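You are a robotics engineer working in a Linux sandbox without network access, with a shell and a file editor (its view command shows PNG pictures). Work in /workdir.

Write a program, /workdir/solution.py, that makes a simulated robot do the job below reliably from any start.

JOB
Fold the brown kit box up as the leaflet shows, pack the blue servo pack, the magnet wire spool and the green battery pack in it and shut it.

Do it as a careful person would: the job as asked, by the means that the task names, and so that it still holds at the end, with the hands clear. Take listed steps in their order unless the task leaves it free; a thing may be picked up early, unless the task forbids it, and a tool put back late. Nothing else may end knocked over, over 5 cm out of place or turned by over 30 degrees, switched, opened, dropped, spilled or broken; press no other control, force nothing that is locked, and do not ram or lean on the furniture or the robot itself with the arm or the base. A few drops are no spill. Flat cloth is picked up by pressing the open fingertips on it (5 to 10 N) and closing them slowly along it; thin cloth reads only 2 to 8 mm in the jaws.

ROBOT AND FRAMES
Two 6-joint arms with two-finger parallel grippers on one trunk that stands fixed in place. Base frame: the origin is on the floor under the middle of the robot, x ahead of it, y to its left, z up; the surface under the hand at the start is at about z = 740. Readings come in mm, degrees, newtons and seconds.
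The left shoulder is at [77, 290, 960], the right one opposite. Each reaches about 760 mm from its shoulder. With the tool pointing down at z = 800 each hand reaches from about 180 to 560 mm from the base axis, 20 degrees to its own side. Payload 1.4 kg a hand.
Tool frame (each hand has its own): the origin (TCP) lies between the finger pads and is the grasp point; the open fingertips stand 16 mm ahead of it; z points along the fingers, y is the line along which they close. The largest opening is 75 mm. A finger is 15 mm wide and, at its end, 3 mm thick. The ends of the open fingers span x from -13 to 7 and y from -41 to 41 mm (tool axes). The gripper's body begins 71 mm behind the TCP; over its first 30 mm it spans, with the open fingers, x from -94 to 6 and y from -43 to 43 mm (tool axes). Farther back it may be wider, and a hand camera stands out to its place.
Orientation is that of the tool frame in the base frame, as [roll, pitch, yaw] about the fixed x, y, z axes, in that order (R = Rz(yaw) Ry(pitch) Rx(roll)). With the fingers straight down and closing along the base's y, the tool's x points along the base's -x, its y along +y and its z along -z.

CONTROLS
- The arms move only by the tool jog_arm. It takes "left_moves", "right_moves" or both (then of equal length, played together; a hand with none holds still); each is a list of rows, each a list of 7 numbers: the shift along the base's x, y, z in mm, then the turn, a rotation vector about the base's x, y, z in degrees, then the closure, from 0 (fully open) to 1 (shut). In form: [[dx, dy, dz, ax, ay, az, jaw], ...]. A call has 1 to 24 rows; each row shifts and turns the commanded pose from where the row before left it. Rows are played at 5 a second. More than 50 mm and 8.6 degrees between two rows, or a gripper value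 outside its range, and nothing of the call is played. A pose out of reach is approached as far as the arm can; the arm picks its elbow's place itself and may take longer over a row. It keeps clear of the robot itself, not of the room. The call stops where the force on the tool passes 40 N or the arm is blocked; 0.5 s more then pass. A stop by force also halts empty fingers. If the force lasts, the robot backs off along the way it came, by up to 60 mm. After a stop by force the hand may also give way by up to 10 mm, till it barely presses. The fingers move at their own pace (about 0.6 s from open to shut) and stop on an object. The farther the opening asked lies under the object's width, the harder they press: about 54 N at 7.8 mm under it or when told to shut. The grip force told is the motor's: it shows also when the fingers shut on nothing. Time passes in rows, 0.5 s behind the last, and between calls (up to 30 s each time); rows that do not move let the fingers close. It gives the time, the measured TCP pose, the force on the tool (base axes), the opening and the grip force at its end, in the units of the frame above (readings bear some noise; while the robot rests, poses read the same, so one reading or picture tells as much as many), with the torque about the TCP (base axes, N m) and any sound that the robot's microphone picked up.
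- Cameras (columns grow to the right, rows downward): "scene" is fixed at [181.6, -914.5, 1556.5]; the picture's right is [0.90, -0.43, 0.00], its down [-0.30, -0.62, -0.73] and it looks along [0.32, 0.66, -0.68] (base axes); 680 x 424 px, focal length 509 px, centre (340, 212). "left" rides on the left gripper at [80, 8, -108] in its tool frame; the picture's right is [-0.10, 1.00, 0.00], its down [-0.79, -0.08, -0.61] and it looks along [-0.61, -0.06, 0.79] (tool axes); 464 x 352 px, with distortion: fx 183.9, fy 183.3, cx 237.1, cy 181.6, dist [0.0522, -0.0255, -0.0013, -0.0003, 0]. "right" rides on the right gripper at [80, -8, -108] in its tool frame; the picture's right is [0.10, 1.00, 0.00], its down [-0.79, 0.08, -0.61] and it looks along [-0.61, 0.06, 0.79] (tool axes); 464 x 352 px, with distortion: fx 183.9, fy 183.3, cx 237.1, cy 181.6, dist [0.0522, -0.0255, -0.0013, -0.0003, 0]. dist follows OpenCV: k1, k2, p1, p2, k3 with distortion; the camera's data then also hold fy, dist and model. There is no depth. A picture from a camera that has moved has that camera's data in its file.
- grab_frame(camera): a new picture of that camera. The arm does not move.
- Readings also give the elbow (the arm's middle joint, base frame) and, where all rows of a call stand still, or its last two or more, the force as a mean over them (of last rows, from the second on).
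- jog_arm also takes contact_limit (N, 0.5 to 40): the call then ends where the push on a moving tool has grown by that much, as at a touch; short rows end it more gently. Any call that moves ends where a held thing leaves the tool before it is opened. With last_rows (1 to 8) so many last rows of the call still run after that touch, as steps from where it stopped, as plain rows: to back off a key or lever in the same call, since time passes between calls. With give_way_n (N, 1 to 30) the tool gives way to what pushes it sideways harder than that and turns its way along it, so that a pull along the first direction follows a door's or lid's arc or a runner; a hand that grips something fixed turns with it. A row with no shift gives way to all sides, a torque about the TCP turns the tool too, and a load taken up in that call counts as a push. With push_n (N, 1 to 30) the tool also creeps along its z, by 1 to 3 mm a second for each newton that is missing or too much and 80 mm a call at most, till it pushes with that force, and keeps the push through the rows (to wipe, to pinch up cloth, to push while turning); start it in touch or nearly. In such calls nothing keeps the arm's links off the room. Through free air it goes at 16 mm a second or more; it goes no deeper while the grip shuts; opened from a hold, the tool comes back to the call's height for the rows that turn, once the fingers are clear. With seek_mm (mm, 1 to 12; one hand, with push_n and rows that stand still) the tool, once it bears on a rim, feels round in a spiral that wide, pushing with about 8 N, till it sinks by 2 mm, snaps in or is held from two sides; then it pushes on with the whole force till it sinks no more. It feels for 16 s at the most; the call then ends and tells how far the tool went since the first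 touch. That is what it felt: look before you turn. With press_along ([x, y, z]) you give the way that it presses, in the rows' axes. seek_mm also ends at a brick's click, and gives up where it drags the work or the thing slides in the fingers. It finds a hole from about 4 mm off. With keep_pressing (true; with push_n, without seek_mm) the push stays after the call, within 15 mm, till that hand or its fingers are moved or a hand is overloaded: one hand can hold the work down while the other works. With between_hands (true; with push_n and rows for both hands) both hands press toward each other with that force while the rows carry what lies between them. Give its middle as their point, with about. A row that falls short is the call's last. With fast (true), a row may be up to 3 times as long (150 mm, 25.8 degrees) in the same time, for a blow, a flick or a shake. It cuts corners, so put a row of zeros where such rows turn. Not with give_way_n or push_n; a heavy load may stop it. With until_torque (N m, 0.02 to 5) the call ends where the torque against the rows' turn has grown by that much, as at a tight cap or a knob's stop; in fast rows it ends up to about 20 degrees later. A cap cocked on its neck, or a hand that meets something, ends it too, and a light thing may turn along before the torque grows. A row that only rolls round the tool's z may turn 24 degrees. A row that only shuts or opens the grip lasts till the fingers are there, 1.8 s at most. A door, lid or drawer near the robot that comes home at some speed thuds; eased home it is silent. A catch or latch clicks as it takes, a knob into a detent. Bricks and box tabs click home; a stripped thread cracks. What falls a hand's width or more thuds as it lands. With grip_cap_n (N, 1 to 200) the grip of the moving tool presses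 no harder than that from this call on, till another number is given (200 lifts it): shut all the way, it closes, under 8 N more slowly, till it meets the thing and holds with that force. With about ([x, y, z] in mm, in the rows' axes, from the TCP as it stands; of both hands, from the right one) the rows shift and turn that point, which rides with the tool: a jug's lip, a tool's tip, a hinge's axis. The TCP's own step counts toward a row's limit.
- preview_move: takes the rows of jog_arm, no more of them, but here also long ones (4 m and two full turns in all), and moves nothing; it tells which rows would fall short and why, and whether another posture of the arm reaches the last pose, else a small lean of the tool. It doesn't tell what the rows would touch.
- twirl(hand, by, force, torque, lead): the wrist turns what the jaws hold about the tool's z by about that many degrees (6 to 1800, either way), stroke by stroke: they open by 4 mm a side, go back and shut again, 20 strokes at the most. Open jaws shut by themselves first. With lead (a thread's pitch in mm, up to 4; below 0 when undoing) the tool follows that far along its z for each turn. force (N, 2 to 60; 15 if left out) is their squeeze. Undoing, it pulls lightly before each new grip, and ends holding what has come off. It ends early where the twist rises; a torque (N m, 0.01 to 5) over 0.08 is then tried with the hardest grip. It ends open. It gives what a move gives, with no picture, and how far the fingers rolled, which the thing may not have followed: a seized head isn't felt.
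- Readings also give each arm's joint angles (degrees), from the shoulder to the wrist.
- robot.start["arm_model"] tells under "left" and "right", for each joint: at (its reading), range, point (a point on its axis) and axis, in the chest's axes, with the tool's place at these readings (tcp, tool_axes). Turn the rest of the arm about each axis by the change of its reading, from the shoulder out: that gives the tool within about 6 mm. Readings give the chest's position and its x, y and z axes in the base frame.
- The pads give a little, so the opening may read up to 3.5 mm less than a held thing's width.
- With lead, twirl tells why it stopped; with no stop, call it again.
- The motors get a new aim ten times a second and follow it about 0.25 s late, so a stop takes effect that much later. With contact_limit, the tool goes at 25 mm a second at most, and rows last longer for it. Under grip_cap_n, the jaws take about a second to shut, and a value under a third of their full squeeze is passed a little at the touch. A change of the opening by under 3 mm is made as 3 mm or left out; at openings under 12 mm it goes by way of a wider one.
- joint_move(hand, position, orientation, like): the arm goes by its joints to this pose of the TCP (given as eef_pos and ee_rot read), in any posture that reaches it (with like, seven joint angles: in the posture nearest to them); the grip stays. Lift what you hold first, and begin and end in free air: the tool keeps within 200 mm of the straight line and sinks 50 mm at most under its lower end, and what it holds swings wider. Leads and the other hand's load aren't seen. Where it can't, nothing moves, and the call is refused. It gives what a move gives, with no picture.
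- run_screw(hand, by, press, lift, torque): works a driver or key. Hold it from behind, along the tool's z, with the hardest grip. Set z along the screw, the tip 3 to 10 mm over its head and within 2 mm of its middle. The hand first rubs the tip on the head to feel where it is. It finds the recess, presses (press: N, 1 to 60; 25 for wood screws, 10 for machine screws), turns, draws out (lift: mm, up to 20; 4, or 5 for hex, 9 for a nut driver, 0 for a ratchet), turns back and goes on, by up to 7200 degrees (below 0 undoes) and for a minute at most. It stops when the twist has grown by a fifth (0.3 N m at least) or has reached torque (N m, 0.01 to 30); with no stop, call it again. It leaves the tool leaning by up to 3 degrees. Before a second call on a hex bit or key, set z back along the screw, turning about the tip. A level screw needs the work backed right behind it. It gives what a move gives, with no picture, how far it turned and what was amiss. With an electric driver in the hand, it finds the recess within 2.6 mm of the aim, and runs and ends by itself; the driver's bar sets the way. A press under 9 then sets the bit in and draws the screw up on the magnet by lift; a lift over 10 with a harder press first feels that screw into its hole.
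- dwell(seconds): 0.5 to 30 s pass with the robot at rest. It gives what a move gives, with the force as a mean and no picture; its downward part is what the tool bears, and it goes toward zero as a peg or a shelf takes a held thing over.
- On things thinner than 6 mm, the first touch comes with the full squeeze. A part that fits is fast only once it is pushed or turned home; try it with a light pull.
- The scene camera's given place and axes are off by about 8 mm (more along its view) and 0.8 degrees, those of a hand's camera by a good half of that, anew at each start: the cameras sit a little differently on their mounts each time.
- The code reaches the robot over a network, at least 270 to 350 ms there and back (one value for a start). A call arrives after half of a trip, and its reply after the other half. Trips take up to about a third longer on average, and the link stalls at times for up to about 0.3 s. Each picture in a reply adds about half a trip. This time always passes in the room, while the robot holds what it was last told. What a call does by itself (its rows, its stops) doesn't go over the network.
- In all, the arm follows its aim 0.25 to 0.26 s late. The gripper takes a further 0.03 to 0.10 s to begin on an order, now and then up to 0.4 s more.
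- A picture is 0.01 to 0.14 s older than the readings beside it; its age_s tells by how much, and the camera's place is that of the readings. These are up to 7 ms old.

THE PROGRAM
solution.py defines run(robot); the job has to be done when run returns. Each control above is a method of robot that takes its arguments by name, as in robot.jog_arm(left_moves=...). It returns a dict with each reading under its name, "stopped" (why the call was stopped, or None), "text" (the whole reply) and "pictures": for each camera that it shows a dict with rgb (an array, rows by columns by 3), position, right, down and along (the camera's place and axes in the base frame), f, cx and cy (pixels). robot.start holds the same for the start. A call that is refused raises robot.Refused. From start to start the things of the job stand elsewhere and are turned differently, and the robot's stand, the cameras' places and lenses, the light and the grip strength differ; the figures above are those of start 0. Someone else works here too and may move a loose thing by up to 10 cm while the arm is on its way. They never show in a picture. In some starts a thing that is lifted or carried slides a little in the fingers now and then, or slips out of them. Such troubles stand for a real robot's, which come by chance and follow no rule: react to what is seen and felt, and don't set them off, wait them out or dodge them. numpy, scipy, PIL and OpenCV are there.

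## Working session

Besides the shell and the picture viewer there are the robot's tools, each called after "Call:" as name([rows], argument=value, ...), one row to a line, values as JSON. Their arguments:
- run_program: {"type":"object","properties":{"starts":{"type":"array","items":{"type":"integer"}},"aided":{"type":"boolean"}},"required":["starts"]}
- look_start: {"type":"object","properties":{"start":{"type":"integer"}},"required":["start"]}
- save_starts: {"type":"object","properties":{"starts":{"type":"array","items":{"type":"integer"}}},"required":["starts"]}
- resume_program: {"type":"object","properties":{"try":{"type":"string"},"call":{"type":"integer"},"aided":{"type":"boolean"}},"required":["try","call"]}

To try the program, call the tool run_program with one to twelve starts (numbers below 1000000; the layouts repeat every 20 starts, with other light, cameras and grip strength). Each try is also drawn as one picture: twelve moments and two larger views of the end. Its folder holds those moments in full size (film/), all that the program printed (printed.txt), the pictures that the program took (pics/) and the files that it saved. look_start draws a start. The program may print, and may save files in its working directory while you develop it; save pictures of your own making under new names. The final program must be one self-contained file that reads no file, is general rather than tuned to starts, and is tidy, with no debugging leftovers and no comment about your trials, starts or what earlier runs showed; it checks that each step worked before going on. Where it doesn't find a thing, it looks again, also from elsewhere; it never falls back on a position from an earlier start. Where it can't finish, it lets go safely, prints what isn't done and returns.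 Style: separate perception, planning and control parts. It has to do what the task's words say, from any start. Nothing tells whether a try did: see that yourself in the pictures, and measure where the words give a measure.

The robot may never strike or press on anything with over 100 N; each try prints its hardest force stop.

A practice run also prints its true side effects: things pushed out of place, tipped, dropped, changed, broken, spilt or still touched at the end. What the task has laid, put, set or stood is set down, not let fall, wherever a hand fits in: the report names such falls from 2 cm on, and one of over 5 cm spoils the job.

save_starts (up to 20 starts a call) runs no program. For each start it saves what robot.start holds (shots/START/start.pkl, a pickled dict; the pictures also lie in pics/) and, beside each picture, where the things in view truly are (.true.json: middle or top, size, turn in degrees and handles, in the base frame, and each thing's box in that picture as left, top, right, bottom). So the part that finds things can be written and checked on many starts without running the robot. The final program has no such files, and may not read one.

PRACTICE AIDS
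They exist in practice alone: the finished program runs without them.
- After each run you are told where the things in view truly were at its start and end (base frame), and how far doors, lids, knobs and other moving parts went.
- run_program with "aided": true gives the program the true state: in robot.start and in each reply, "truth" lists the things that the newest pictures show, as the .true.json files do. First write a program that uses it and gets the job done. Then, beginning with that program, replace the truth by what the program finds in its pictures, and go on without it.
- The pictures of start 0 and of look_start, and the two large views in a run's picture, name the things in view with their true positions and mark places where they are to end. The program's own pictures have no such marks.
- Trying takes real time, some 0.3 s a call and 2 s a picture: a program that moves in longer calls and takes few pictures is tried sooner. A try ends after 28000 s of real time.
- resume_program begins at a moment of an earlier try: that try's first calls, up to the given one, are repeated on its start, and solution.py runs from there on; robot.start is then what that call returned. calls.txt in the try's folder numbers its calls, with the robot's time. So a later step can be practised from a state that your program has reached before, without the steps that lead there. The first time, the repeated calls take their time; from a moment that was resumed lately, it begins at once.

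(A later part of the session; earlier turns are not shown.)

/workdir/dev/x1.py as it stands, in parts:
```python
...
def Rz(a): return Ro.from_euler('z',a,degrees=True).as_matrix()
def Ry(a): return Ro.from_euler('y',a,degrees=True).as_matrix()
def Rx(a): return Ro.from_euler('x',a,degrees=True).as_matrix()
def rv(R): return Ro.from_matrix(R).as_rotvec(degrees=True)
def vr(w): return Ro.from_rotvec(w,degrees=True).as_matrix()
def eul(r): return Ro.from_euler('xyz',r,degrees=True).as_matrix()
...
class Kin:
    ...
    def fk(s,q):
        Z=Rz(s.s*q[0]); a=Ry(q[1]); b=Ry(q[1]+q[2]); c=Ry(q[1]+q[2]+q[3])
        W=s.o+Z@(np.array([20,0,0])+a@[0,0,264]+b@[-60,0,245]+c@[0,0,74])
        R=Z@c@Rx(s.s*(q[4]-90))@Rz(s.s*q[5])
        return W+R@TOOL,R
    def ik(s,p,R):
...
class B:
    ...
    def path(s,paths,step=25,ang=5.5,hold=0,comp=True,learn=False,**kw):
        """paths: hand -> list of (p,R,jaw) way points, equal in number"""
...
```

View /workdir/view/a.png

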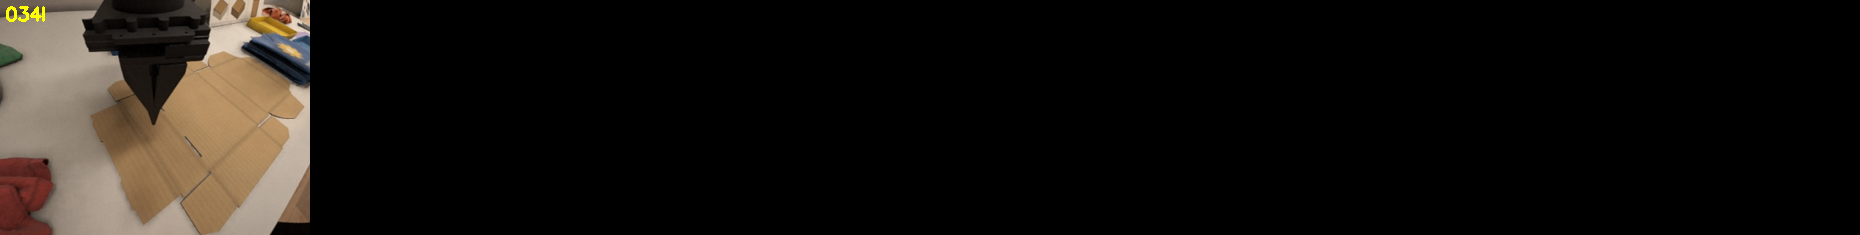

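```bash
cd /workdir; ls; ls dev view runs; cat dev/x1.py; cat solution.py
```

```text
dev
pics
runs
shots
solution.py
start0
view
dev:
__pycache__
fr.py
kfit.py
kin0.py
kin1.py
sheet.py
x0.py
x1.py

runs:
002_start0
003_start15
004_start15
005_start15
006_start15
007_start15
008_start15

view:
a.png
b.png
b17.png
leaf.png
m0.png
m1.png
m2.png
m3.png
import numpy as np, pickle, time, os, sys
from scipy.spatial.transform import Rotation as Ro
np.set_printoptions(precision=1,suppress=True,linewidth=200)
def Rz(a): return Ro.from_euler('z',a,degrees=True).as_matrix()
def Ry(a): return Ro.from_euler('y',a,degrees=True).as_matrix()
def Rx(a): return Ro.from_euler('x',a,degrees=True).as_matrix()
def rv(R): return Ro.from_matrix(R).as_rotvec(degrees=True)
def vr(w): return Ro.from_rotvec(w,degrees=True).as_matrix()
def eul(r): return Ro.from_euler('xyz',r,degrees=True).as_matrix()
D=eul([180,0,180])
H=('left','right')
TOOL=np.array([44.0,0,166.25])
LO=np.array([-148,-88,2,-86,4,-116.]); HI=np.array([173,118,175,86,176,116.])
class Kin:
    def __init__(s,h):
        s.s=1 if h=='right' else -1; s.o=np.array([60,-300.*s.s,960])
    def fk(s,q):
        Z=Rz(s.s*q[0]); a=Ry(q[1]); b=Ry(q[1]+q[2]); c=Ry(q[1]+q[2]+q[3])
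        W=s.o+Z@(np.array([20,0,0])+a@[0,0,264]+b@[-60,0,245]+c@[0,0,74])
        R=Z@c@Rx(s.s*(q[4]-90))@Rz(s.s*q[5])
        return W+R@TOOL,R
    def ik(s,p,R):
        W=p-R@TOOL-s.o; th=np.degrees(np.arctan2(W[1],W[0])); M=Rz(-th)@R
        al=-np.degrees(np.arcsin(np.clip(M[1,2],-1,1))); ph=np.degrees(np.arctan2(M[0,2],M[2,2]))%360
        ga=np.degrees(np.arctan2(M[1,0],M[1,1]))
        r=np.hypot(W[0],W[1])-20-74*np.sin(np.radians(ph)); z=W[2]-74*np.cos(np.radians(ph))
        l1,l2=264,np.hypot(60,245); c=(r*r+z*z-l1*l1-l2*l2)/(2*l1*l2)
        e=np.arccos(np.clip(c,-1,1))
        q2=np.degrees(np.arctan2(r,z)-np.arctan2(l2*np.sin(e),l1+l2*np.cos(e))); q3=np.degrees(e+np.arctan2(60,245))
        q=np.array([s.s*th,q2,q3,ph-q2-q3,90+s.s*al,s.s*ga])
        return q,(c<0.985 and np.all(q>LO) and np.all(q<HI))
class B:
    def __init__(s,robot):
        s.robot=robot; s.r=robot.start; s.log=[('start',{},robot.start)]
        s.k={h:Kin(h) for h in H}
        s.c={h:s.meas(h) for h in H}; s.goal=dict(s.c); s.qd={h:s.q(h) for h in H}
        s.off={h:np.zeros(6) for h in H}
        s.d={h:np.array([.25,1.2,0.8,.9,.55,.5]) for h in H}; s.up={h:s.d[h].copy() for h in H}; s.dn={h:-s.d[h] for h in H}
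        s.j={h:float(np.clip(round(1-s.r[h+'_gripper_width']/75,1),0,1)) for h in H}
        s.verbose=True; s.n=0
    def meas(s,h): return np.array(s.r[h+'_eef_pos']),eul(s.r[h+'_ee_rot'])
    def q(s,h): return s.k[h].ik(*s.meas(h))[0]
    def save(s): pickle.dump(s.log,open('log.pkl','wb'))
    def pic(s,*cams):
        for c in cams:
            r=s.robot.grab_frame(camera=c); s.n+=1; s.log.append(('pic',dict(cam=c,state=s.r,n=s.n),r))
        return r
    def jm(s,h,p,R):
        r=s.robot.joint_move(hand=h,position=[float(x) for x in p],orientation=[float(x) for x in Ro.from_matrix(R).as_euler('xyz',degrees=True)]); s.n+=1
        s.r=r; s.c[h]=s.goal[h]=(np.array(p,float),R); s.qd[h]=s.q(h); s.off[h]=s.k[h].ik(*s.c[h])[0]-s.qd[h]
        s.log.append(('jm',dict(c=dict(s.c),goal=dict(s.goal)),r)); s.show(h)
    def send(s,cm,**kw):
        n=len(next(iter(cm.values())))
        for k in range(0,n,24):
            mv={}
            for h,ps in cm.items():
                rows=[]
                for p,R,j in ps[k:k+24]:
                    rows.append([float(x) for x in [*(p-s.c[h][0]),*rv(R@s.c[h][1].T),j]]); s.c[h]=(p,R); s.j[h]=j
                mv[h+'_moves']=rows
            s.r=s.robot.jog_arm(**mv,**kw); s.n+=1
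            s.log.append(('jog',dict(c=dict(s.c),goal=dict(s.goal),kw=kw),s.r))
            if s.r['stopped']:
                print('STOPPED',s.r['stopped'])
                for h in cm:
                    s.c[h]=s.goal[h]=s.meas(h); s.qd[h]=s.q(h); s.off[h]=np.zeros(6)
                return
    def path(s,paths,step=25,ang=5.5,hold=0,comp=True,learn=False,**kw):
        """paths: hand -> list of (p,R,jaw) way points, equal in number"""
        cm={h:[] for h in paths}
        for i in range(len(next(iter(paths.values())))):
            seg={}; n=1
            for h,w in paths.items():
                p,R,j=w[i]; p0,R0=s.goal[h]
                p=p0 if p is None else np.array(p,float); R=R0 if R is None else R
                j=(cm[h][-1][2] if cm[h] else s.j[h]) if j is None else j
                seg[h]=(p0,R0,p-p0,rv(R@R0.T),j); s.goal[h]=(p,R)
                n=max(n,int(np.ceil(max(np.linalg.norm(p-p0)/step,np.linalg.norm(seg[h][3])/ang))))
            for h,(p0,R0,d,w,j) in seg.items():
                for t in np.arange(1,n+1)/n:
                    q,ok=s.k[h].ik(p0+d*t,vr(w*t)@R0)
                    if not ok: print('UNREACH',h,p0+d*t,q)
                    if comp: s.off[h]=np.clip(s.off[h]+(q-s.qd[h])*6,s.dn[h],s.up[h])
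                    s.qd[h]=q
                    cm[h].append((*s.k[h].fk(q+s.off[h]),j))
        for h in cm: cm[h]+=[cm[h][-1]]*hold
        if learn:
            for h in cm: cm[h]+=[cm[h][-1]]*2
        s.send(cm,**kw)
        if learn:
            for h in cm:
                lag=s.qd[h]+s.off[h]-s.q(h)
                u=s.off[h]>=s.up[h]-1e-6; d=s.off[h]<=s.dn[h]+1e-6
                mid=np.where(u,lag-s.up[h],np.where(d,lag-s.dn[h],0))
                s.up[h]=s.up[h]+np.where(u,.7,.25)*mid; s.dn[h]=s.dn[h]+np.where(d,.7,.25)*mid
                s.up[h]=np.maximum(s.up[h],s.dn[h]+.2)
                if s.verbose: print('   up',s.up[h],'dn',s.dn[h])
        if s.verbose:
            for h in cm: s.show(h)
    def go(s,h,p=None,R=None,jaw=None,**kw): s.path({h:[(p,R,jaw)]},**kw)
    def rel(s,h,d,**kw): s.go(h,s.goal[h][0]+d,**kw)
    def settle(s,h,n=2,tol=0.12):
        for _ in range(n):
            e=s.qd[h]-s.q(h)
            if np.abs(e/[1,1,1,2,2,4]).max()<tol: break
            lag=s.off[h]+e
            s.off[h]=np.where(np.abs(e)<0.06,s.off[h],np.where(lag*np.sign(e)>0.6*s.d[h],s.off[h]+e,np.sign(e)*s.d[h]*.8))
            s.send({h:[(*s.k[h].fk(s.qd[h]+s.off[h]),s.j[h])]*2})
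            if s.verbose: s.show(h,'settle')
    def show(s,h,tag=''):
        r=s.r; p,R=s.meas(h); e=p-s.goal[h][0]; w=rv(R@s.goal[h][1].T)
        ex=[ (k,v) for k,v in r.items() if not any(k.endswith(x) for x in ['_pos','_rot','_force','_torque','_width',' angles','_elbow','position','axes',' force']) and k not in ('text','truth','pictures','time_s') and v is not None and 'joints allow' not in k]
        print(s.n,h[0],tag,'t',r['time_s'],'goal',s.goal[h][0],'err',e,'rot',w,'qe',s.q(h)-s.qd[h],'F',r[h+'_contact_force'],'w',r[h+'_gripper_width'],ex if ex else '')
    def truth(s):
        return {t['name'][14:]:t for t in s.log[-1][2].get('truth',[]) if t['name'].startswith('brown')}
    def angles(s):
        T=s.truth()
        print('     BOX',T.get('',{}).get('centre'),T.get('',{}).get('yaw'),T.get('',{}).get('tilt'),{k:t['now'] for k,t in T.items() if 'now' in t and abs(t['now'])>0.4})
import sys; sys.path.insert(0,'/workdir/dev')
from x1 import *
def run(robot):
    b=B(robot)
    try:
        b.jm('left',[310,240,920],D)
        b.jm('right',[330,-260,900],D)
        b.verbose=False
        h='left'; k=b.k[h]
        b.go(h,[470,255,790],D,1,learn=True); b.go(h,[470,255,750],step=8)
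        q0=b.q(h)
        def jac(q):
            p,R=k.fk(q); return np.array([(k.fk(q+np.eye(6)[i]*.01)[0]-p)/1000/np.radians(.01) for i in range(6)]).T
        J=jac(q0); KP=np.array([80,80,80,15,15,10.])
        prev=np.zeros(3)
        for F in [(0,0,-8),(0,0,-16),(0,0,-24),(5,0,-24),(10,0,-24),(0,0,-24),(-5,0,-24),(-10,0,-24),(0,0,-24),(0,5,-24),(0,10,-24),(0,0,-24),(0,-5,-24),(0,-10,-24),(0,0,-24),(0,0,-10),(0,0,0)]:
            F=np.array(F,float)
            b.send({h:[(*k.fk(q0+np.degrees(J.T@(prev+(F-prev)*t)/KP)),1) for t in [.25,.5,.75,1,1,1,1,1,1]]}); prev=F
            q=b.q(h); lag=k.ik(*b.c[h])[0]-q; Fm=np.array(b.r['left_mean force'])
            print(F,Fm,b.r['left_ft_torque'],'dq',q-q0,'lag',lag,'tau*10',-10*J.T@Fm,b.meas(h)[0])
        b.qd[h]=b.q(h); b.goal[h]=b.meas(h)
        b.go(h,[400,250,900],D)
        rng=np.random.default_rng(1)
        for h,sg in (('left',1),('right',-1)):
            n=0
            while n<14:
                p=np.array([rng.uniform(260,480),sg*rng.uniform(-80,160)+30,rng.uniform(790,900)])
                R=Ry(rng.uniform(-35,10))@Rx(-sg*rng.uniform(-10,40))@Rz(-sg*rng.uniform(-40,120))@D
                q,ok=b.k[h].ik(p,R)
                if not ok or np.abs(q[5])>110: continue
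                n+=1
                b.go(h,p,R,n%2,learn=True,step=35,ang=7); b.show(h); b.pic(h)
            b.go(h,[330,sg*300,920],D)
        b.pic('scene')
    finally: b.save()
```

View /workdir/start0/pics/000_scene.png

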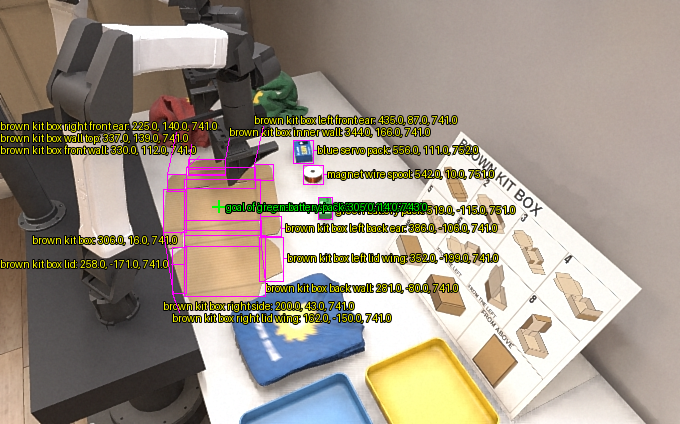

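View /workdir/view/leaf.png

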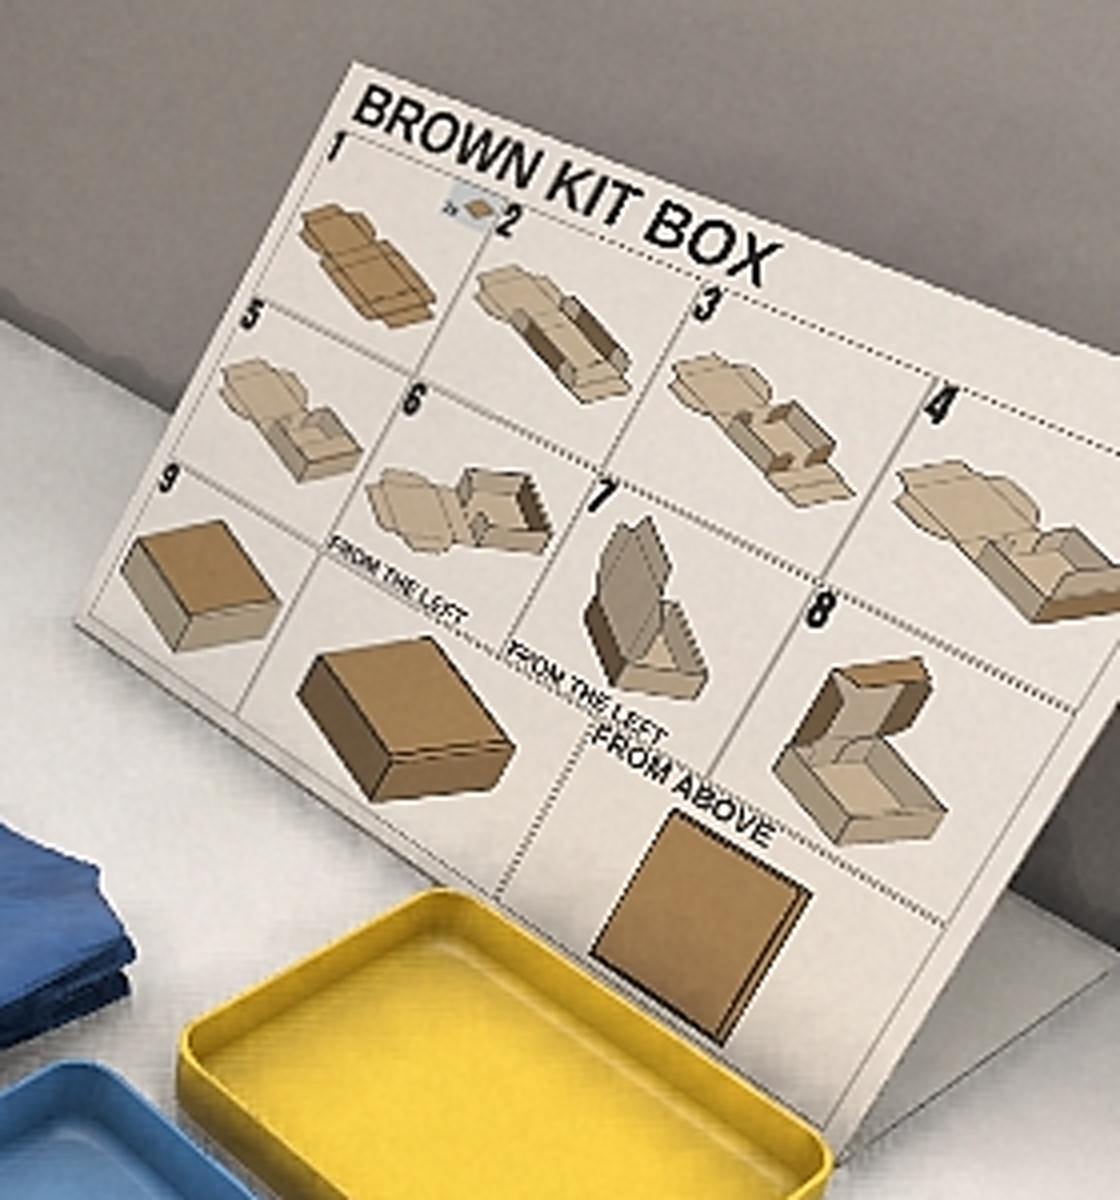

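View /workdir/view/b17.png

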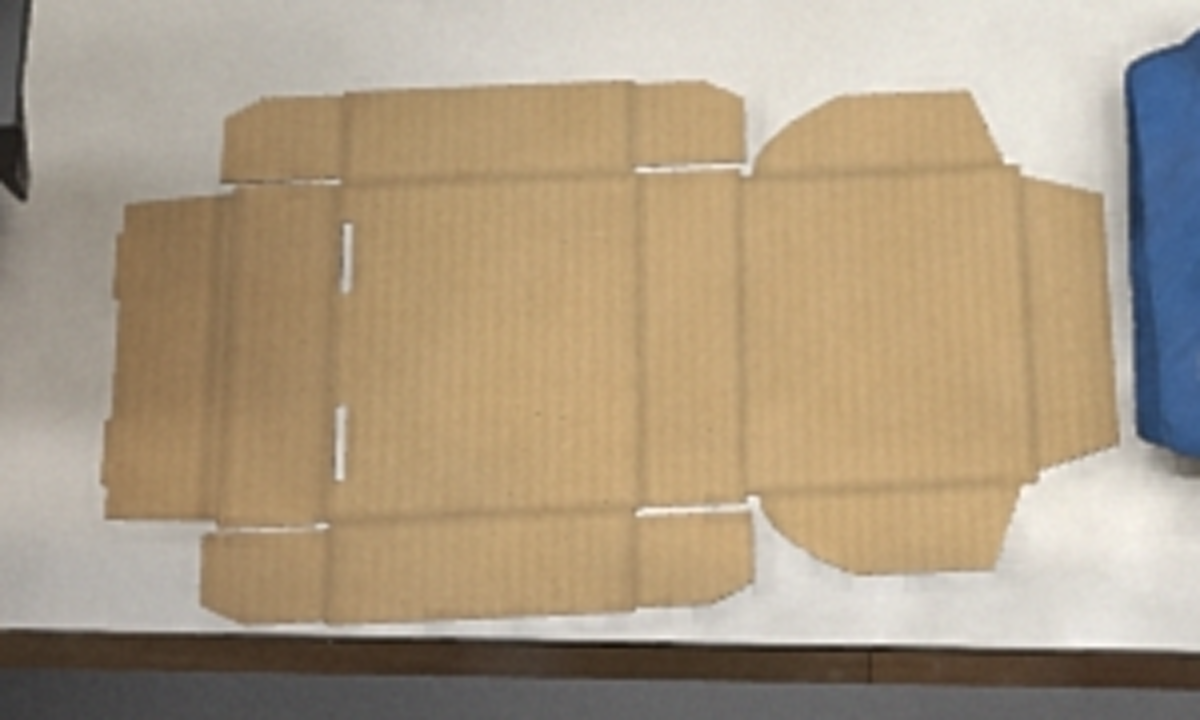

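```bash
cd /workdir; python3 -c "
import json
t=json.load(open('shots/17/pics/000_scene.true.json'))
print(type(t))
for x in (t if isinstance(t,list) else t.values()): print(x)
"; cat dev/sheet.py; cat runs/007_start15/printed.txt | cut -c1-220 | tail -40
```

```text
<class 'dict'>
0.0
[{'name': 'brown kit box', 'centre': [336.0, 55.0, 741.0], 'size': [168.0, 149.0, 3.0], 'yaw': -176.0, 'tilt': 0, 'foot_top_z': [740.0, 743.0], 'box': [180, 193, 260, 281]}, {'name': 'blue servo pack', 'centre': [580.0, 123.0, 752.0], 'size': [66.0, 44.0, 24.0], 'yaw': 176.0, 'tilt': 0, 'foot_top_z': [740.0, 764.0], 'box': [182, 100, 210, 136]}, {'name': 'brown kit box inside', 'top': [336.0, 53.0, 743.0], 'size': [141.0, 112.0], 'yaw': -176.0}, {'name': 'magnet wire spool', 'centre': [584.0, 33.0, 751.0], 'size': [48.0, 48.0, 23.0], 'yaw': 9.0, 'tilt': 0, 'foot_top_z': [740.0, 763.0], 'box': [228, 104, 253, 130]}, {'name': 'green battery pack', 'centre': [589.0, -62.0, 751.0], 'size': [60.0, 32.0, 22.0], 'yaw': -92.0, 'tilt': 0, 'foot_top_z': [740.0, 762.0], 'box': [272, 107, 302, 125]}, {'name': 'blue tray', 'centre': [329.0, -570.0, 757.0], 'size': [200.0, 190.0, 35.0], 'yaw': -90.0, 'tilt': 0, 'foot_top_z': [740.0, 775.0], 'box': [491, 192, 608, 295]}, {'name': 'folded blue t-shirt', 'centre': [396.0, -350.0, 771.0], 'size': [189.0, 229.0, 21.0], 'yaw': -89.0, 'tilt': 0, 'foot_top_z': [758.0, 783.0], 'box': [383, 156, 480, 267]}, {'name': 'folded blue t-shirt', 'centre': [399.0, -346.0, 750.0], 'size': [189.0, 229.0, 21.0], 'yaw': -91.0, 'tilt': 0, 'foot_top_z': [738.0, 762.0], 'box': [381, 157, 455, 267]}, {'name': 'brown kit box inner wall', 'centre': [326.0, 209.0, 741.0], 'handles': [[325.0, 225.0, 741.0]], 'moves': 'turns', 'axis': [1.0, 0.06, 0.0], 'pivot': [327.0, 185.0, 741.0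], 'now': 0.0, 'shut_open': [90.0, 0.0], 'box': [125, 199, 155, 280]}, {'name': 'brown kit box wall top', 'centre': [328.0, 182.0, 741.0], 'moves': 'turns', 'axis': [1.0, 0.06, 0.0], 'pivot': [328.0, 178.0, 741.0], 'now': -0.0, 'shut_open': [90.0, 0.0], 'box': [151, 198, 159, 280]}, {'name': 'brown kit box front wall', 'centre': [329.0, 154.0, 741.0], 'moves': 'turns', 'axis': [1.0, 0.06, 0.0], 'pivot': [331.0, 129.0, 741.0], 'now': -0.0, 'shut_open': [90.0, 0.0], 'box': [154, 195, 184, 283]}, {'name': 'brown kit box left front ear', 'centre': [438.0, 162.0, 741.0], 'handles': [[426.0, 184.0, 741.0]], 'moves': 'turns', 'axis': [1.0, 0.06, 0.0], 'pivot': [440.0, 133.0, 741.0], 'now': -0.0, 'shut_open': [90.0, 0.0], 'box': [155, 174, 186, 196]}, {'name': 'red t-shirt', 'centre': [345.0, 402.0, 775.0], 'corners': [[260.0, 375.0, 742.0], [402.0, 300.0, 751.0], [447.0, 453.0, 741.0], [304.0, 508.0, 742.0]], 'top_z': 858.0, 'own_corners': [[300.0, 396.0, 743.0], [340.0, 389.0, 741.0], [391.0, 329.0, 741.0], [325.0, 503.0, 741.0]], 'lies_open': 0.2, 'neck': [399.0, 416.0, 747.0], 'box': [0, 179, 98, 278]}, {'name': 'yellow tray', 'centre': [532.0, -570.0, 755.0], 'size': [180.0, 160.0, 30.0], 'yaw': -90.0, 'tilt': 0, 'foot_top_z': [740.0, 770.0], 'box': [490, 106, 561, 184]}, {'name': 'brown kit box right front ear', 'centre': [221.0, 148.0, 741.0], 'handles': [[224.0, 171.0, 741.0]], 'moves': 'turns', 'axis': [1.0, 0.06, 0.0], 'pivot': [222.0, 119.0, 741.0], 'now': -0.0, 'shut_open': [90.0, 0.0], 'box': [150, 282, 183, 306]}, {'name': 'brown kit box left side', 'centre': [444.0, 62.0, 741.0], 'moves': 'turns', 'axis': [0.06, -1.0, 0.0], 'pivot': [419.0, 60.0, 741.0], 'now': -0.0, 'shut_open': [90.0, 0.0], 'box': [185, 170, 259, 196]}]
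import cv2, numpy as np, glob, sys, os
def last(): return sorted(glob.glob('/workdir/runs/*'))[-1]
def sheet(run,cams='left,right,scene',i0=0,i1=999,cols=4,out='/workdir/view/a.png',crop=(90,60,400,320),w=464):
    ims=[]
    for p in sorted(glob.glob(run+'/pics/*.png')):
        n,c=os.path.basename(p)[:-4].split('_')
        if c not in cams or int(n)==0: continue
        im=cv2.imread(p)
        im=im[crop[1]:crop[3],crop[0]:crop[2]] if c=='scene' else im[::-1,::-1]
        im=cv2.resize(im,(w,w*352//464),interpolation=cv2.INTER_CUBIC)
        cv2.putText(im,n+c[0],(5,20),0,.6,(0,255,255),2); ims.append(im)
    ims=ims[i0:i1]
    while len(ims)%cols: ims.append(np.zeros_like(ims[0]))
    cv2.imwrite(out,np.vstack([np.hstack(ims[i:i+cols]) for i in range(0,len(ims),cols)]))
if __name__=='__main__':
    kw=eval('dict('+(sys.argv[1] if len(sys.argv)>1 else '')+')')
    run=kw.pop('run',None); run=last() if run is None else glob.glob('/workdir/runs/%03d_*'%run)[0]
    sheet(run,**kw)
1 l  t 1.1 goal [310. 240. 920.] err [-2.9 -0.8 -1.2] rot [0.4 1.9 1.9] qe [0. 0. 0. 0. 0. 0.] F [4.3, -1.2, 0.1] w 75.0 
2 r  t 2.3 goal [330. -60. 900.] err [-9.1 -5.5 -1.4] rot [-0.6  1.8  1.2] qe [0. 0. 0. 0. 0. 0.] F [-3.7, -2.4, -1.4] w 75.0 
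   up [0.2 1.3 0.7 0.9 0.5 0.5] dn [-0.3 -1.2 -1.1 -0.8 -0.7 -0.5]
3 r  t 5.0 goal [420.  20. 780.] err [-1.6 -1.1 -1.2] rot [-0.3 -0.   0. ] qe [ 0.1 -0.1  0.5 -0.1  0.2 -0.1] F [-4.4, -2.1, 0.9] w 0.0 
4 r  t 7.2 goal [420.  20. 735.] err [-1.7  2.4 22.6] rot [2.8 1.2 0.6] qe [-0.7 -2.8  0.3  1.9 -3.2  0. ] F [-4.6, -6.1, 13.9] w 0.0 
[[-0.   0.9  0.3]
 [ 1.   0.   0. ]
 [-0.   0.3 -0.9]]
5 222 800 tip [220.7  91.3 798.4] [0.1, 0.0, 2.7] [373.0, 66.0, 741.0] [0.0, -0.0, 0.1]
6 222 755 tip [219.7  92.2 752. ] [0.9, 0.1, 2.0] [373.0, 66.0, 741.0] [0.0, -0.0, 0.1]
7 222 736 tip [220.   91.5 742.6] [-1.5, 0.9, 10.2] [373.0, 66.0, 741.0] [0.0, -0.0, 0.1]
8 248 742.6 tip [237.6  94.4 742.9] [-2.8, 2.6, 2.3] [374.0, 67.0, 741.0] [-0.0, 0.0, 0.1]
10 248 753.6 tip [245.1  86.8 753.7] [-0.2, -0.4, -3.1] [375.0, 68.0, 741.0] [0.0, 0.0, 0.1]
11 249 759.4 tip [245.7  86.7 761.1] [-0.8, -0.2, -2.8] [375.0, 68.0, 741.0] [0.0, 0.0, 0.1]
12 251 765.6 tip [247.   86.4 767.2] [0.5, 0.0, -1.8] [375.0, 68.0, 741.0] [0.0, 0.0, 0.1]
13 254 771.4 tip [251.7  86.5 772.4] [-0.8, 0.0, -2.7] [375.0, 68.0, 741.0] [0.0, 0.0, 0.1]
14 259 776.5 tip [255.8  87.  777.5] [-0.3, -0.4, -2.7] [375.0, 68.0, 741.0] [0.0, 0.0, 0.1]
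16 268 773.9 tip [265.  89. 774.] [-3.3, 3.1, 1.7] [375.0, 69.0, 741.0] [0.0, 0.0, 0.1]
17 255 761.1 tip [255.9  88.8 763.1] [1.4, 0.8, 1.9] [375.0, 69.0, 741.0] [0.0, 0.0, 0.1]
18 251 749.7 tip [250.4  90.  750.8] [0.2, 0.1, 1.4] [375.0, 69.0, 741.0] [0.0, 0.0, 0.1]
20 261 768.3 tip [260.2  90.6 770.2] [-0.6, -0.2, -2.1] [375.0, 69.0, 741.0] [0.0, 0.0, 0.1]
21 274 776.5 tip [273.3  89.5 778.1] [-1.3, -0.4, -2.6] [375.0, 69.0, 741.0] [0.0, 0.0, 0.1]
22 286 778.6 tip [286.2  90.3 779.6] [-1.9, 2.7, 0.6] [375.0, 69.0, 741.0] [0.0, 0.0, 0.1]
24 274 776.5 tip [275.6  88.5 777.8] [2.3, -2.0, -1.4] [376.0, 69.0, 741.0] [0.0, 0.0, 0.1]
25 261 768.3 tip [261.6  89.8 769.5] [1.7, -1.1, 0.0] [376.0, 69.0, 741.0] [0.0, 0.0, 0.1]
26 253 755.6 tip [252.8  90.9 756.7] [0.6, 0.3, 2.4] [376.0, 69.0, 741.0] [0.0, 0.0, 0.1]
29 253 755.6 tip [252.8  90.4 756.2] [-0.2, -0.1, 1.8] [376.0, 69.0, 741.0] [0.0, 0.0, 0.1]
30 259 770.5 tip [258.   89.6 770.2] [-0.7, 0.0, -2.6] [376.0, 69.0, 741.0] [0.0, 0.0, 0.1]
31 273 779.3 tip [272.9  88.8 781. ] [-0.8, -0.1, -1.8] [376.0, 69.0, 741.0] [0.0, 0.0, 0.1]
32 286 781.6 tip [285.5  90.8 783. ] [-2.4, 3.2, 0.3] [376.0, 70.0, 741.0] [0.0, 0.0, 0.1]
33 298 779.3 tip [299.1  88.8 780.3] [-2.5, 2.9, 1.1] [376.0, 70.0, 741.0] [0.0, 0.0, 0.1]
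34 307 774.7 tip [307.8  90.1 775.4] [-3.4, 2.6, 2.1] [376.0, 70.0, 741.0] [0.0, 0.0, 0.1]
36 292 781.0 tip [291.5  89.6 780.7] [3.4, -3.0, -1.4] [376.0, 70.0, 741.0] [0.0, 0.0, 0.1]
37 279 781.0 tip [277.4  92.3 780.9] [2.1, -3.5, -1.7] [376.0, 70.0, 741.0] [0.0, 0.0, 0.1]
38 266 776.5 tip [267.6  89.2 777.3] [3.3, -2.3, -1.3] [376.0, 70.0, 741.0] [0.0, 0.0, 0.1]
39 253 762.6 tip [252.8  89.  764.2] [1.5, 1.6, 1.8] [376.0, 70.0, 741.0] [0.0, 0.0, 0.1]
42 253 762.6 tip [252.8  88.8 763.8] [0.8, 0.4, 2.0] [376.0, 70.0, 741.0] [0.0, 0.0, 0.1]
```

```bash
cd /workdir; cat > dev/x2.py <<'EOF'
import numpy as np, pickle, time, os, sys
from x1 import Rx,Ry,Rz,rv,vr,eul,D,H,Kin,Ro
np.set_printoptions(precision=1,suppress=True,linewidth=200)
A=lambda *a: np.array(a,float)
KP=np.array([76,76,76,13,13,10.])
FR=np.array([.25,1.2,0.8,.9,.55,.5])
def jac(k,q,pt):
    def f(q):
        p,R=k.fk(q); return p+R@pt
    p=f(q); return np.array([(f(q+np.eye(6)[i]*.01)-p)/1000/np.radians(.01) for i in range(6)]).T
class Arm:
    def __init__(s,rig,h):
        s.rig=rig; s.h=h; s.k=Kin(h); s.up=FR.copy(); s.dn=-FR.copy(); s.rows=[]
        s.jaw=float(np.clip(round(1-rig.r[h+'_gripper_width']/75,1),0,1)); s.pt=np.zeros(3); s.corr=np.zeros(3)
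        s.reset()
    def reset(s):
        s.cmd=s.meas(); s.p,s.R=s.meas(); s.qd=s.q(); s.off=np.zeros(6); s.F=np.zeros(3); s.rows=[]
    def meas(s): return np.array(s.rig.r[s.h+'_eef_pos']),eul(s.rig.r[s.h+'_ee_rot'])
    def q(s): return s.k.ik(*s.meas())[0]
    def tip(s):
        "measured working point in box frame"
        p,R=s.meas(); return s.rig.Rb.T@(p+R@s.pt+s.corr-s.rig.pb)
    def gtip(s): return s.rig.Rb.T@(s.p+s.R@s.pt+s.corr-s.rig.pb)
    def gR(s): return s.rig.Rb.T@s.R
    def force(s): return s.rig.Rb.T@np.array(s.rig.r[s.h+'_contact_force'])
    def to(s,p=None,R=None,jaw=None,F=None,n=None,step=25,ang=6,pt=None,comp=True):
        "p,R,F in box frame; p is the place of tool point pt"
        g=s.rig
        if pt is not None: s.pt=np.array(pt,float)
        p0=s.p+s.R@s.pt; R0=s.R; F0=s.F
        p=p0 if p is None else g.pb+g.Rb@np.array(p,float)-s.corr; R=R0 if R is None else g.Rb@R; F=F0 if F is None else g.Rb@np.array(F,float)
        if jaw is not None: s.jaw=jaw
        w=rv(R@R0.T)
        if n is None: n=max(1,int(np.ceil(max(np.linalg.norm(p-p0)/step,np.linalg.norm(w)/ang,np.linalg.norm(F-F0)/6))))
        bad=None
        for t in np.arange(1,n+1)/n:
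            s.R=vr(w*t)@R0; s.p=p0+(p-p0)*t-s.R@s.pt; s.F=F0+(F-F0)*t
            q,ok=s.k.ik(s.p,s.R)
            if not ok: bad=q
            if comp: s.off=np.clip(s.off+(q-s.qd)*6,s.dn,s.up)
            s.qd=q; s.push()
        if bad is not None: print('UNREACH',s.h,p,bad)
        return s
    def by(s,d,**kw): return s.to(s.gtip()+d,**kw)
    def ff(s): return np.degrees(jac(s.k,s.qd,s.pt).T@s.F/KP) if s.F.any() else 0
    def push(s): s.rows.append((*s.k.fk(s.qd+s.off+s.ff()),s.jaw))
    def wait(s,n):
        for _ in range(n): s.push()
        return s
    def here(s):
        "take the measured pose as the goal"
        s.p,s.R=s.meas(); s.qd=s.q(); s.off=np.zeros(6); return s
    def learn(s):
        lag=s.qd+s.off-s.q(); u=s.off>=s.up-1e-6; d=s.off<=s.dn+1e-6
        mid=np.where(u,lag-s.up,np.where(d,lag-s.dn,0))
        s.up=s.up+np.where(u,.7,.25)*mid; s.dn=s.dn+np.where(d,.7,.25)*mid; s.up=np.maximum(s.up,s.dn+.2)
class Rig:
    def __init__(s,robot):
        s.robot=robot; s.r=robot.start; s.log=[('start',{},robot.start)]; s.n=0; s.T={}; s.take(s.r)
        s.pb=A(0,0,0); s.Rb=np.eye(3)
        s.L=Arm(s,'left'); s.R=Arm(s,'right'); s.arms=(s.L,s.R)
    def take(s,r):
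        s.seen={t['name'].replace('brown kit box','').strip() or 'base':t for t in r.get('truth',[])}; s.T.update(s.seen)
    def frame(s):
        b=s.T['base']; s.pb=A(*b['centre'][:2],740); s.Rb=Rz(b['yaw']+180)
    def save(s): pickle.dump(s.log,open('log.pkl','wb'))
    def pic(s,*cams):
        for c in cams:
            r=s.robot.grab_frame(camera=c); s.n+=1; s.log.append(('pic',dict(cam=c,state=s.r,n=s.n),r)); s.take(r)
        return r
    def jm(s,a,p,R):
        p=np.array(p,float)
        s.r=s.robot.joint_move(hand=a.h,position=[float(x) for x in p],orientation=[float(x) for x in Ro.from_matrix(R).as_euler('xyz',degrees=True)]); s.n+=1
        a.reset(); a.cmd=(p,R); a.off=a.k.ik(p,R)[0]-a.qd; s.log.append(('jm',{},s.r)); s.take(s.r)
    def sync(s):
        n=max(len(a.rows) for a in s.arms)
        for a in s.arms:
            if a.rows: a.rows+=[a.rows[-1]]*(n-len(a.rows))
            else: a.rows=[(*a.cmd,a.jaw)]*n
    def play(s,hold=0,learn=False,show='',**kw):
        arms=[a for a in s.arms if a.rows]; n=max(len(a.rows) for a in arms)+(2 if learn else hold)
        out={a.h:[] for a in arms}
        for i in range(n):
            st={}
            for a in arms:
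                p,R,j=a.rows[min(i,len(a.rows)-1)]; st[a.h]=(p-a.cmd[0],rv(R@a.cmd[1].T),j); a.cmd=(p,R)
            m=max(1,*[int(np.ceil(max(np.linalg.norm(d)/49,np.linalg.norm(w)/8.5))) for d,w,j in st.values()])
            for h,(d,w,j) in st.items(): out[h]+=[[float(x) for x in (*d/m,*w/m,j)]]*m
        for a in arms: a.rows=[]
        ok=True
        for k in range(0,len(out[arms[0].h]),24):
            s.r=s.robot.jog_arm(**{h+'_moves':o[k:k+24] for h,o in out.items()},**kw); s.n+=1
            s.log.append(('jog',dict(goal={a.h:(a.p,a.R) for a in arms},cmd={a.h:a.cmd for a in arms},kw=kw),s.r)); s.take(s.r)
            ex=[(k,v) for k,v in s.r.items() if not any(k.endswith(x) for x in ['_pos','_rot','_force','_torque','_width',' angles','_elbow','position','axes',' force']) and k not in ('text','truth','pictures','time_s') and v is not None and 'joints allow' not in k]
            if ex: print(s.n,'NOTE',ex)
            if s.r['stopped']:
                for a in arms: a.reset()
                ok=False; break
        if learn and ok:
            for a in arms:
                if not a.F.any(): a.learn()
        if show: s.show(show,arms)
        return ok
    def box(s):
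        T=s.seen; b=s.T['base']
        ab=lambda k:''.join(w[0] for w in k.split()) if k!='lid' else 'lid'
        return 'B%s %s/%s '%(s.Rb.T@(A(*b['centre'])-s.pb),b['yaw'],b['tilt'])+' '.join('%s=%.0f'%(ab(k),t['now']) for k,t in T.items() if 'now' in t and abs(t['now'])>0.9)
    def show(s,tag,arms=None):
        print(s.n,tag,*['%s g%s e%s F%s'%(a.h[0],a.gtip(),a.tip()-a.gtip(),a.force())+(' w%.1f'%s.r[a.h+'_gripper_width'] if 0<a.jaw else '') for a in arms or s.arms],s.box())
def tool(yaw=0,lean=0,toward=0):
    "fingers down, turned by yaw; then the tool's top is leant by lean toward the heading 'toward' (box frame)"
    return vr(lean*A(-np.sin(np.radians(toward)),np.cos(np.radians(toward)),0))@Rz(yaw)@D
TIP=A(0,0,16)
EOF
cat > solution.py <<'EOF'
import sys; sys.path.insert(0,'/workdir/dev')
from x2 import *
def run(robot):
    g=Rig(robot); L,R=g.arms
    try:
        g.jm(L,[310,300,920],D); g.jm(R,[330,-300,900],D)
        g.pic('scene'); g.frame()
        rng=np.random.default_rng(1)
        for a,sg in ((L,1),(R,-1)):
            n=0
            while n<14:
                p=A(rng.uniform(-130,110),sg*rng.uniform(-80,160)-30,rng.uniform(50,160))
                Q=Ry(rng.uniform(-35,10))@Rx(-sg*rng.uniform(-10,40))@Rz(-sg*rng.uniform(-40,120))@D
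                q,ok=a.k.ik(g.pb+g.Rb@p,g.Rb@Q)
                if not ok or np.abs(q[5])>110: continue
                n+=1
                a.to(p,Q,n%2,step=35,ang=7); g.play(learn=True,show='c'); g.pic(a.h)
            a.to(A(-40,sg*300-60,180),D); g.play()
        g.pic('scene')
    finally: g.save()
EOF
```

```text
(no output)
```

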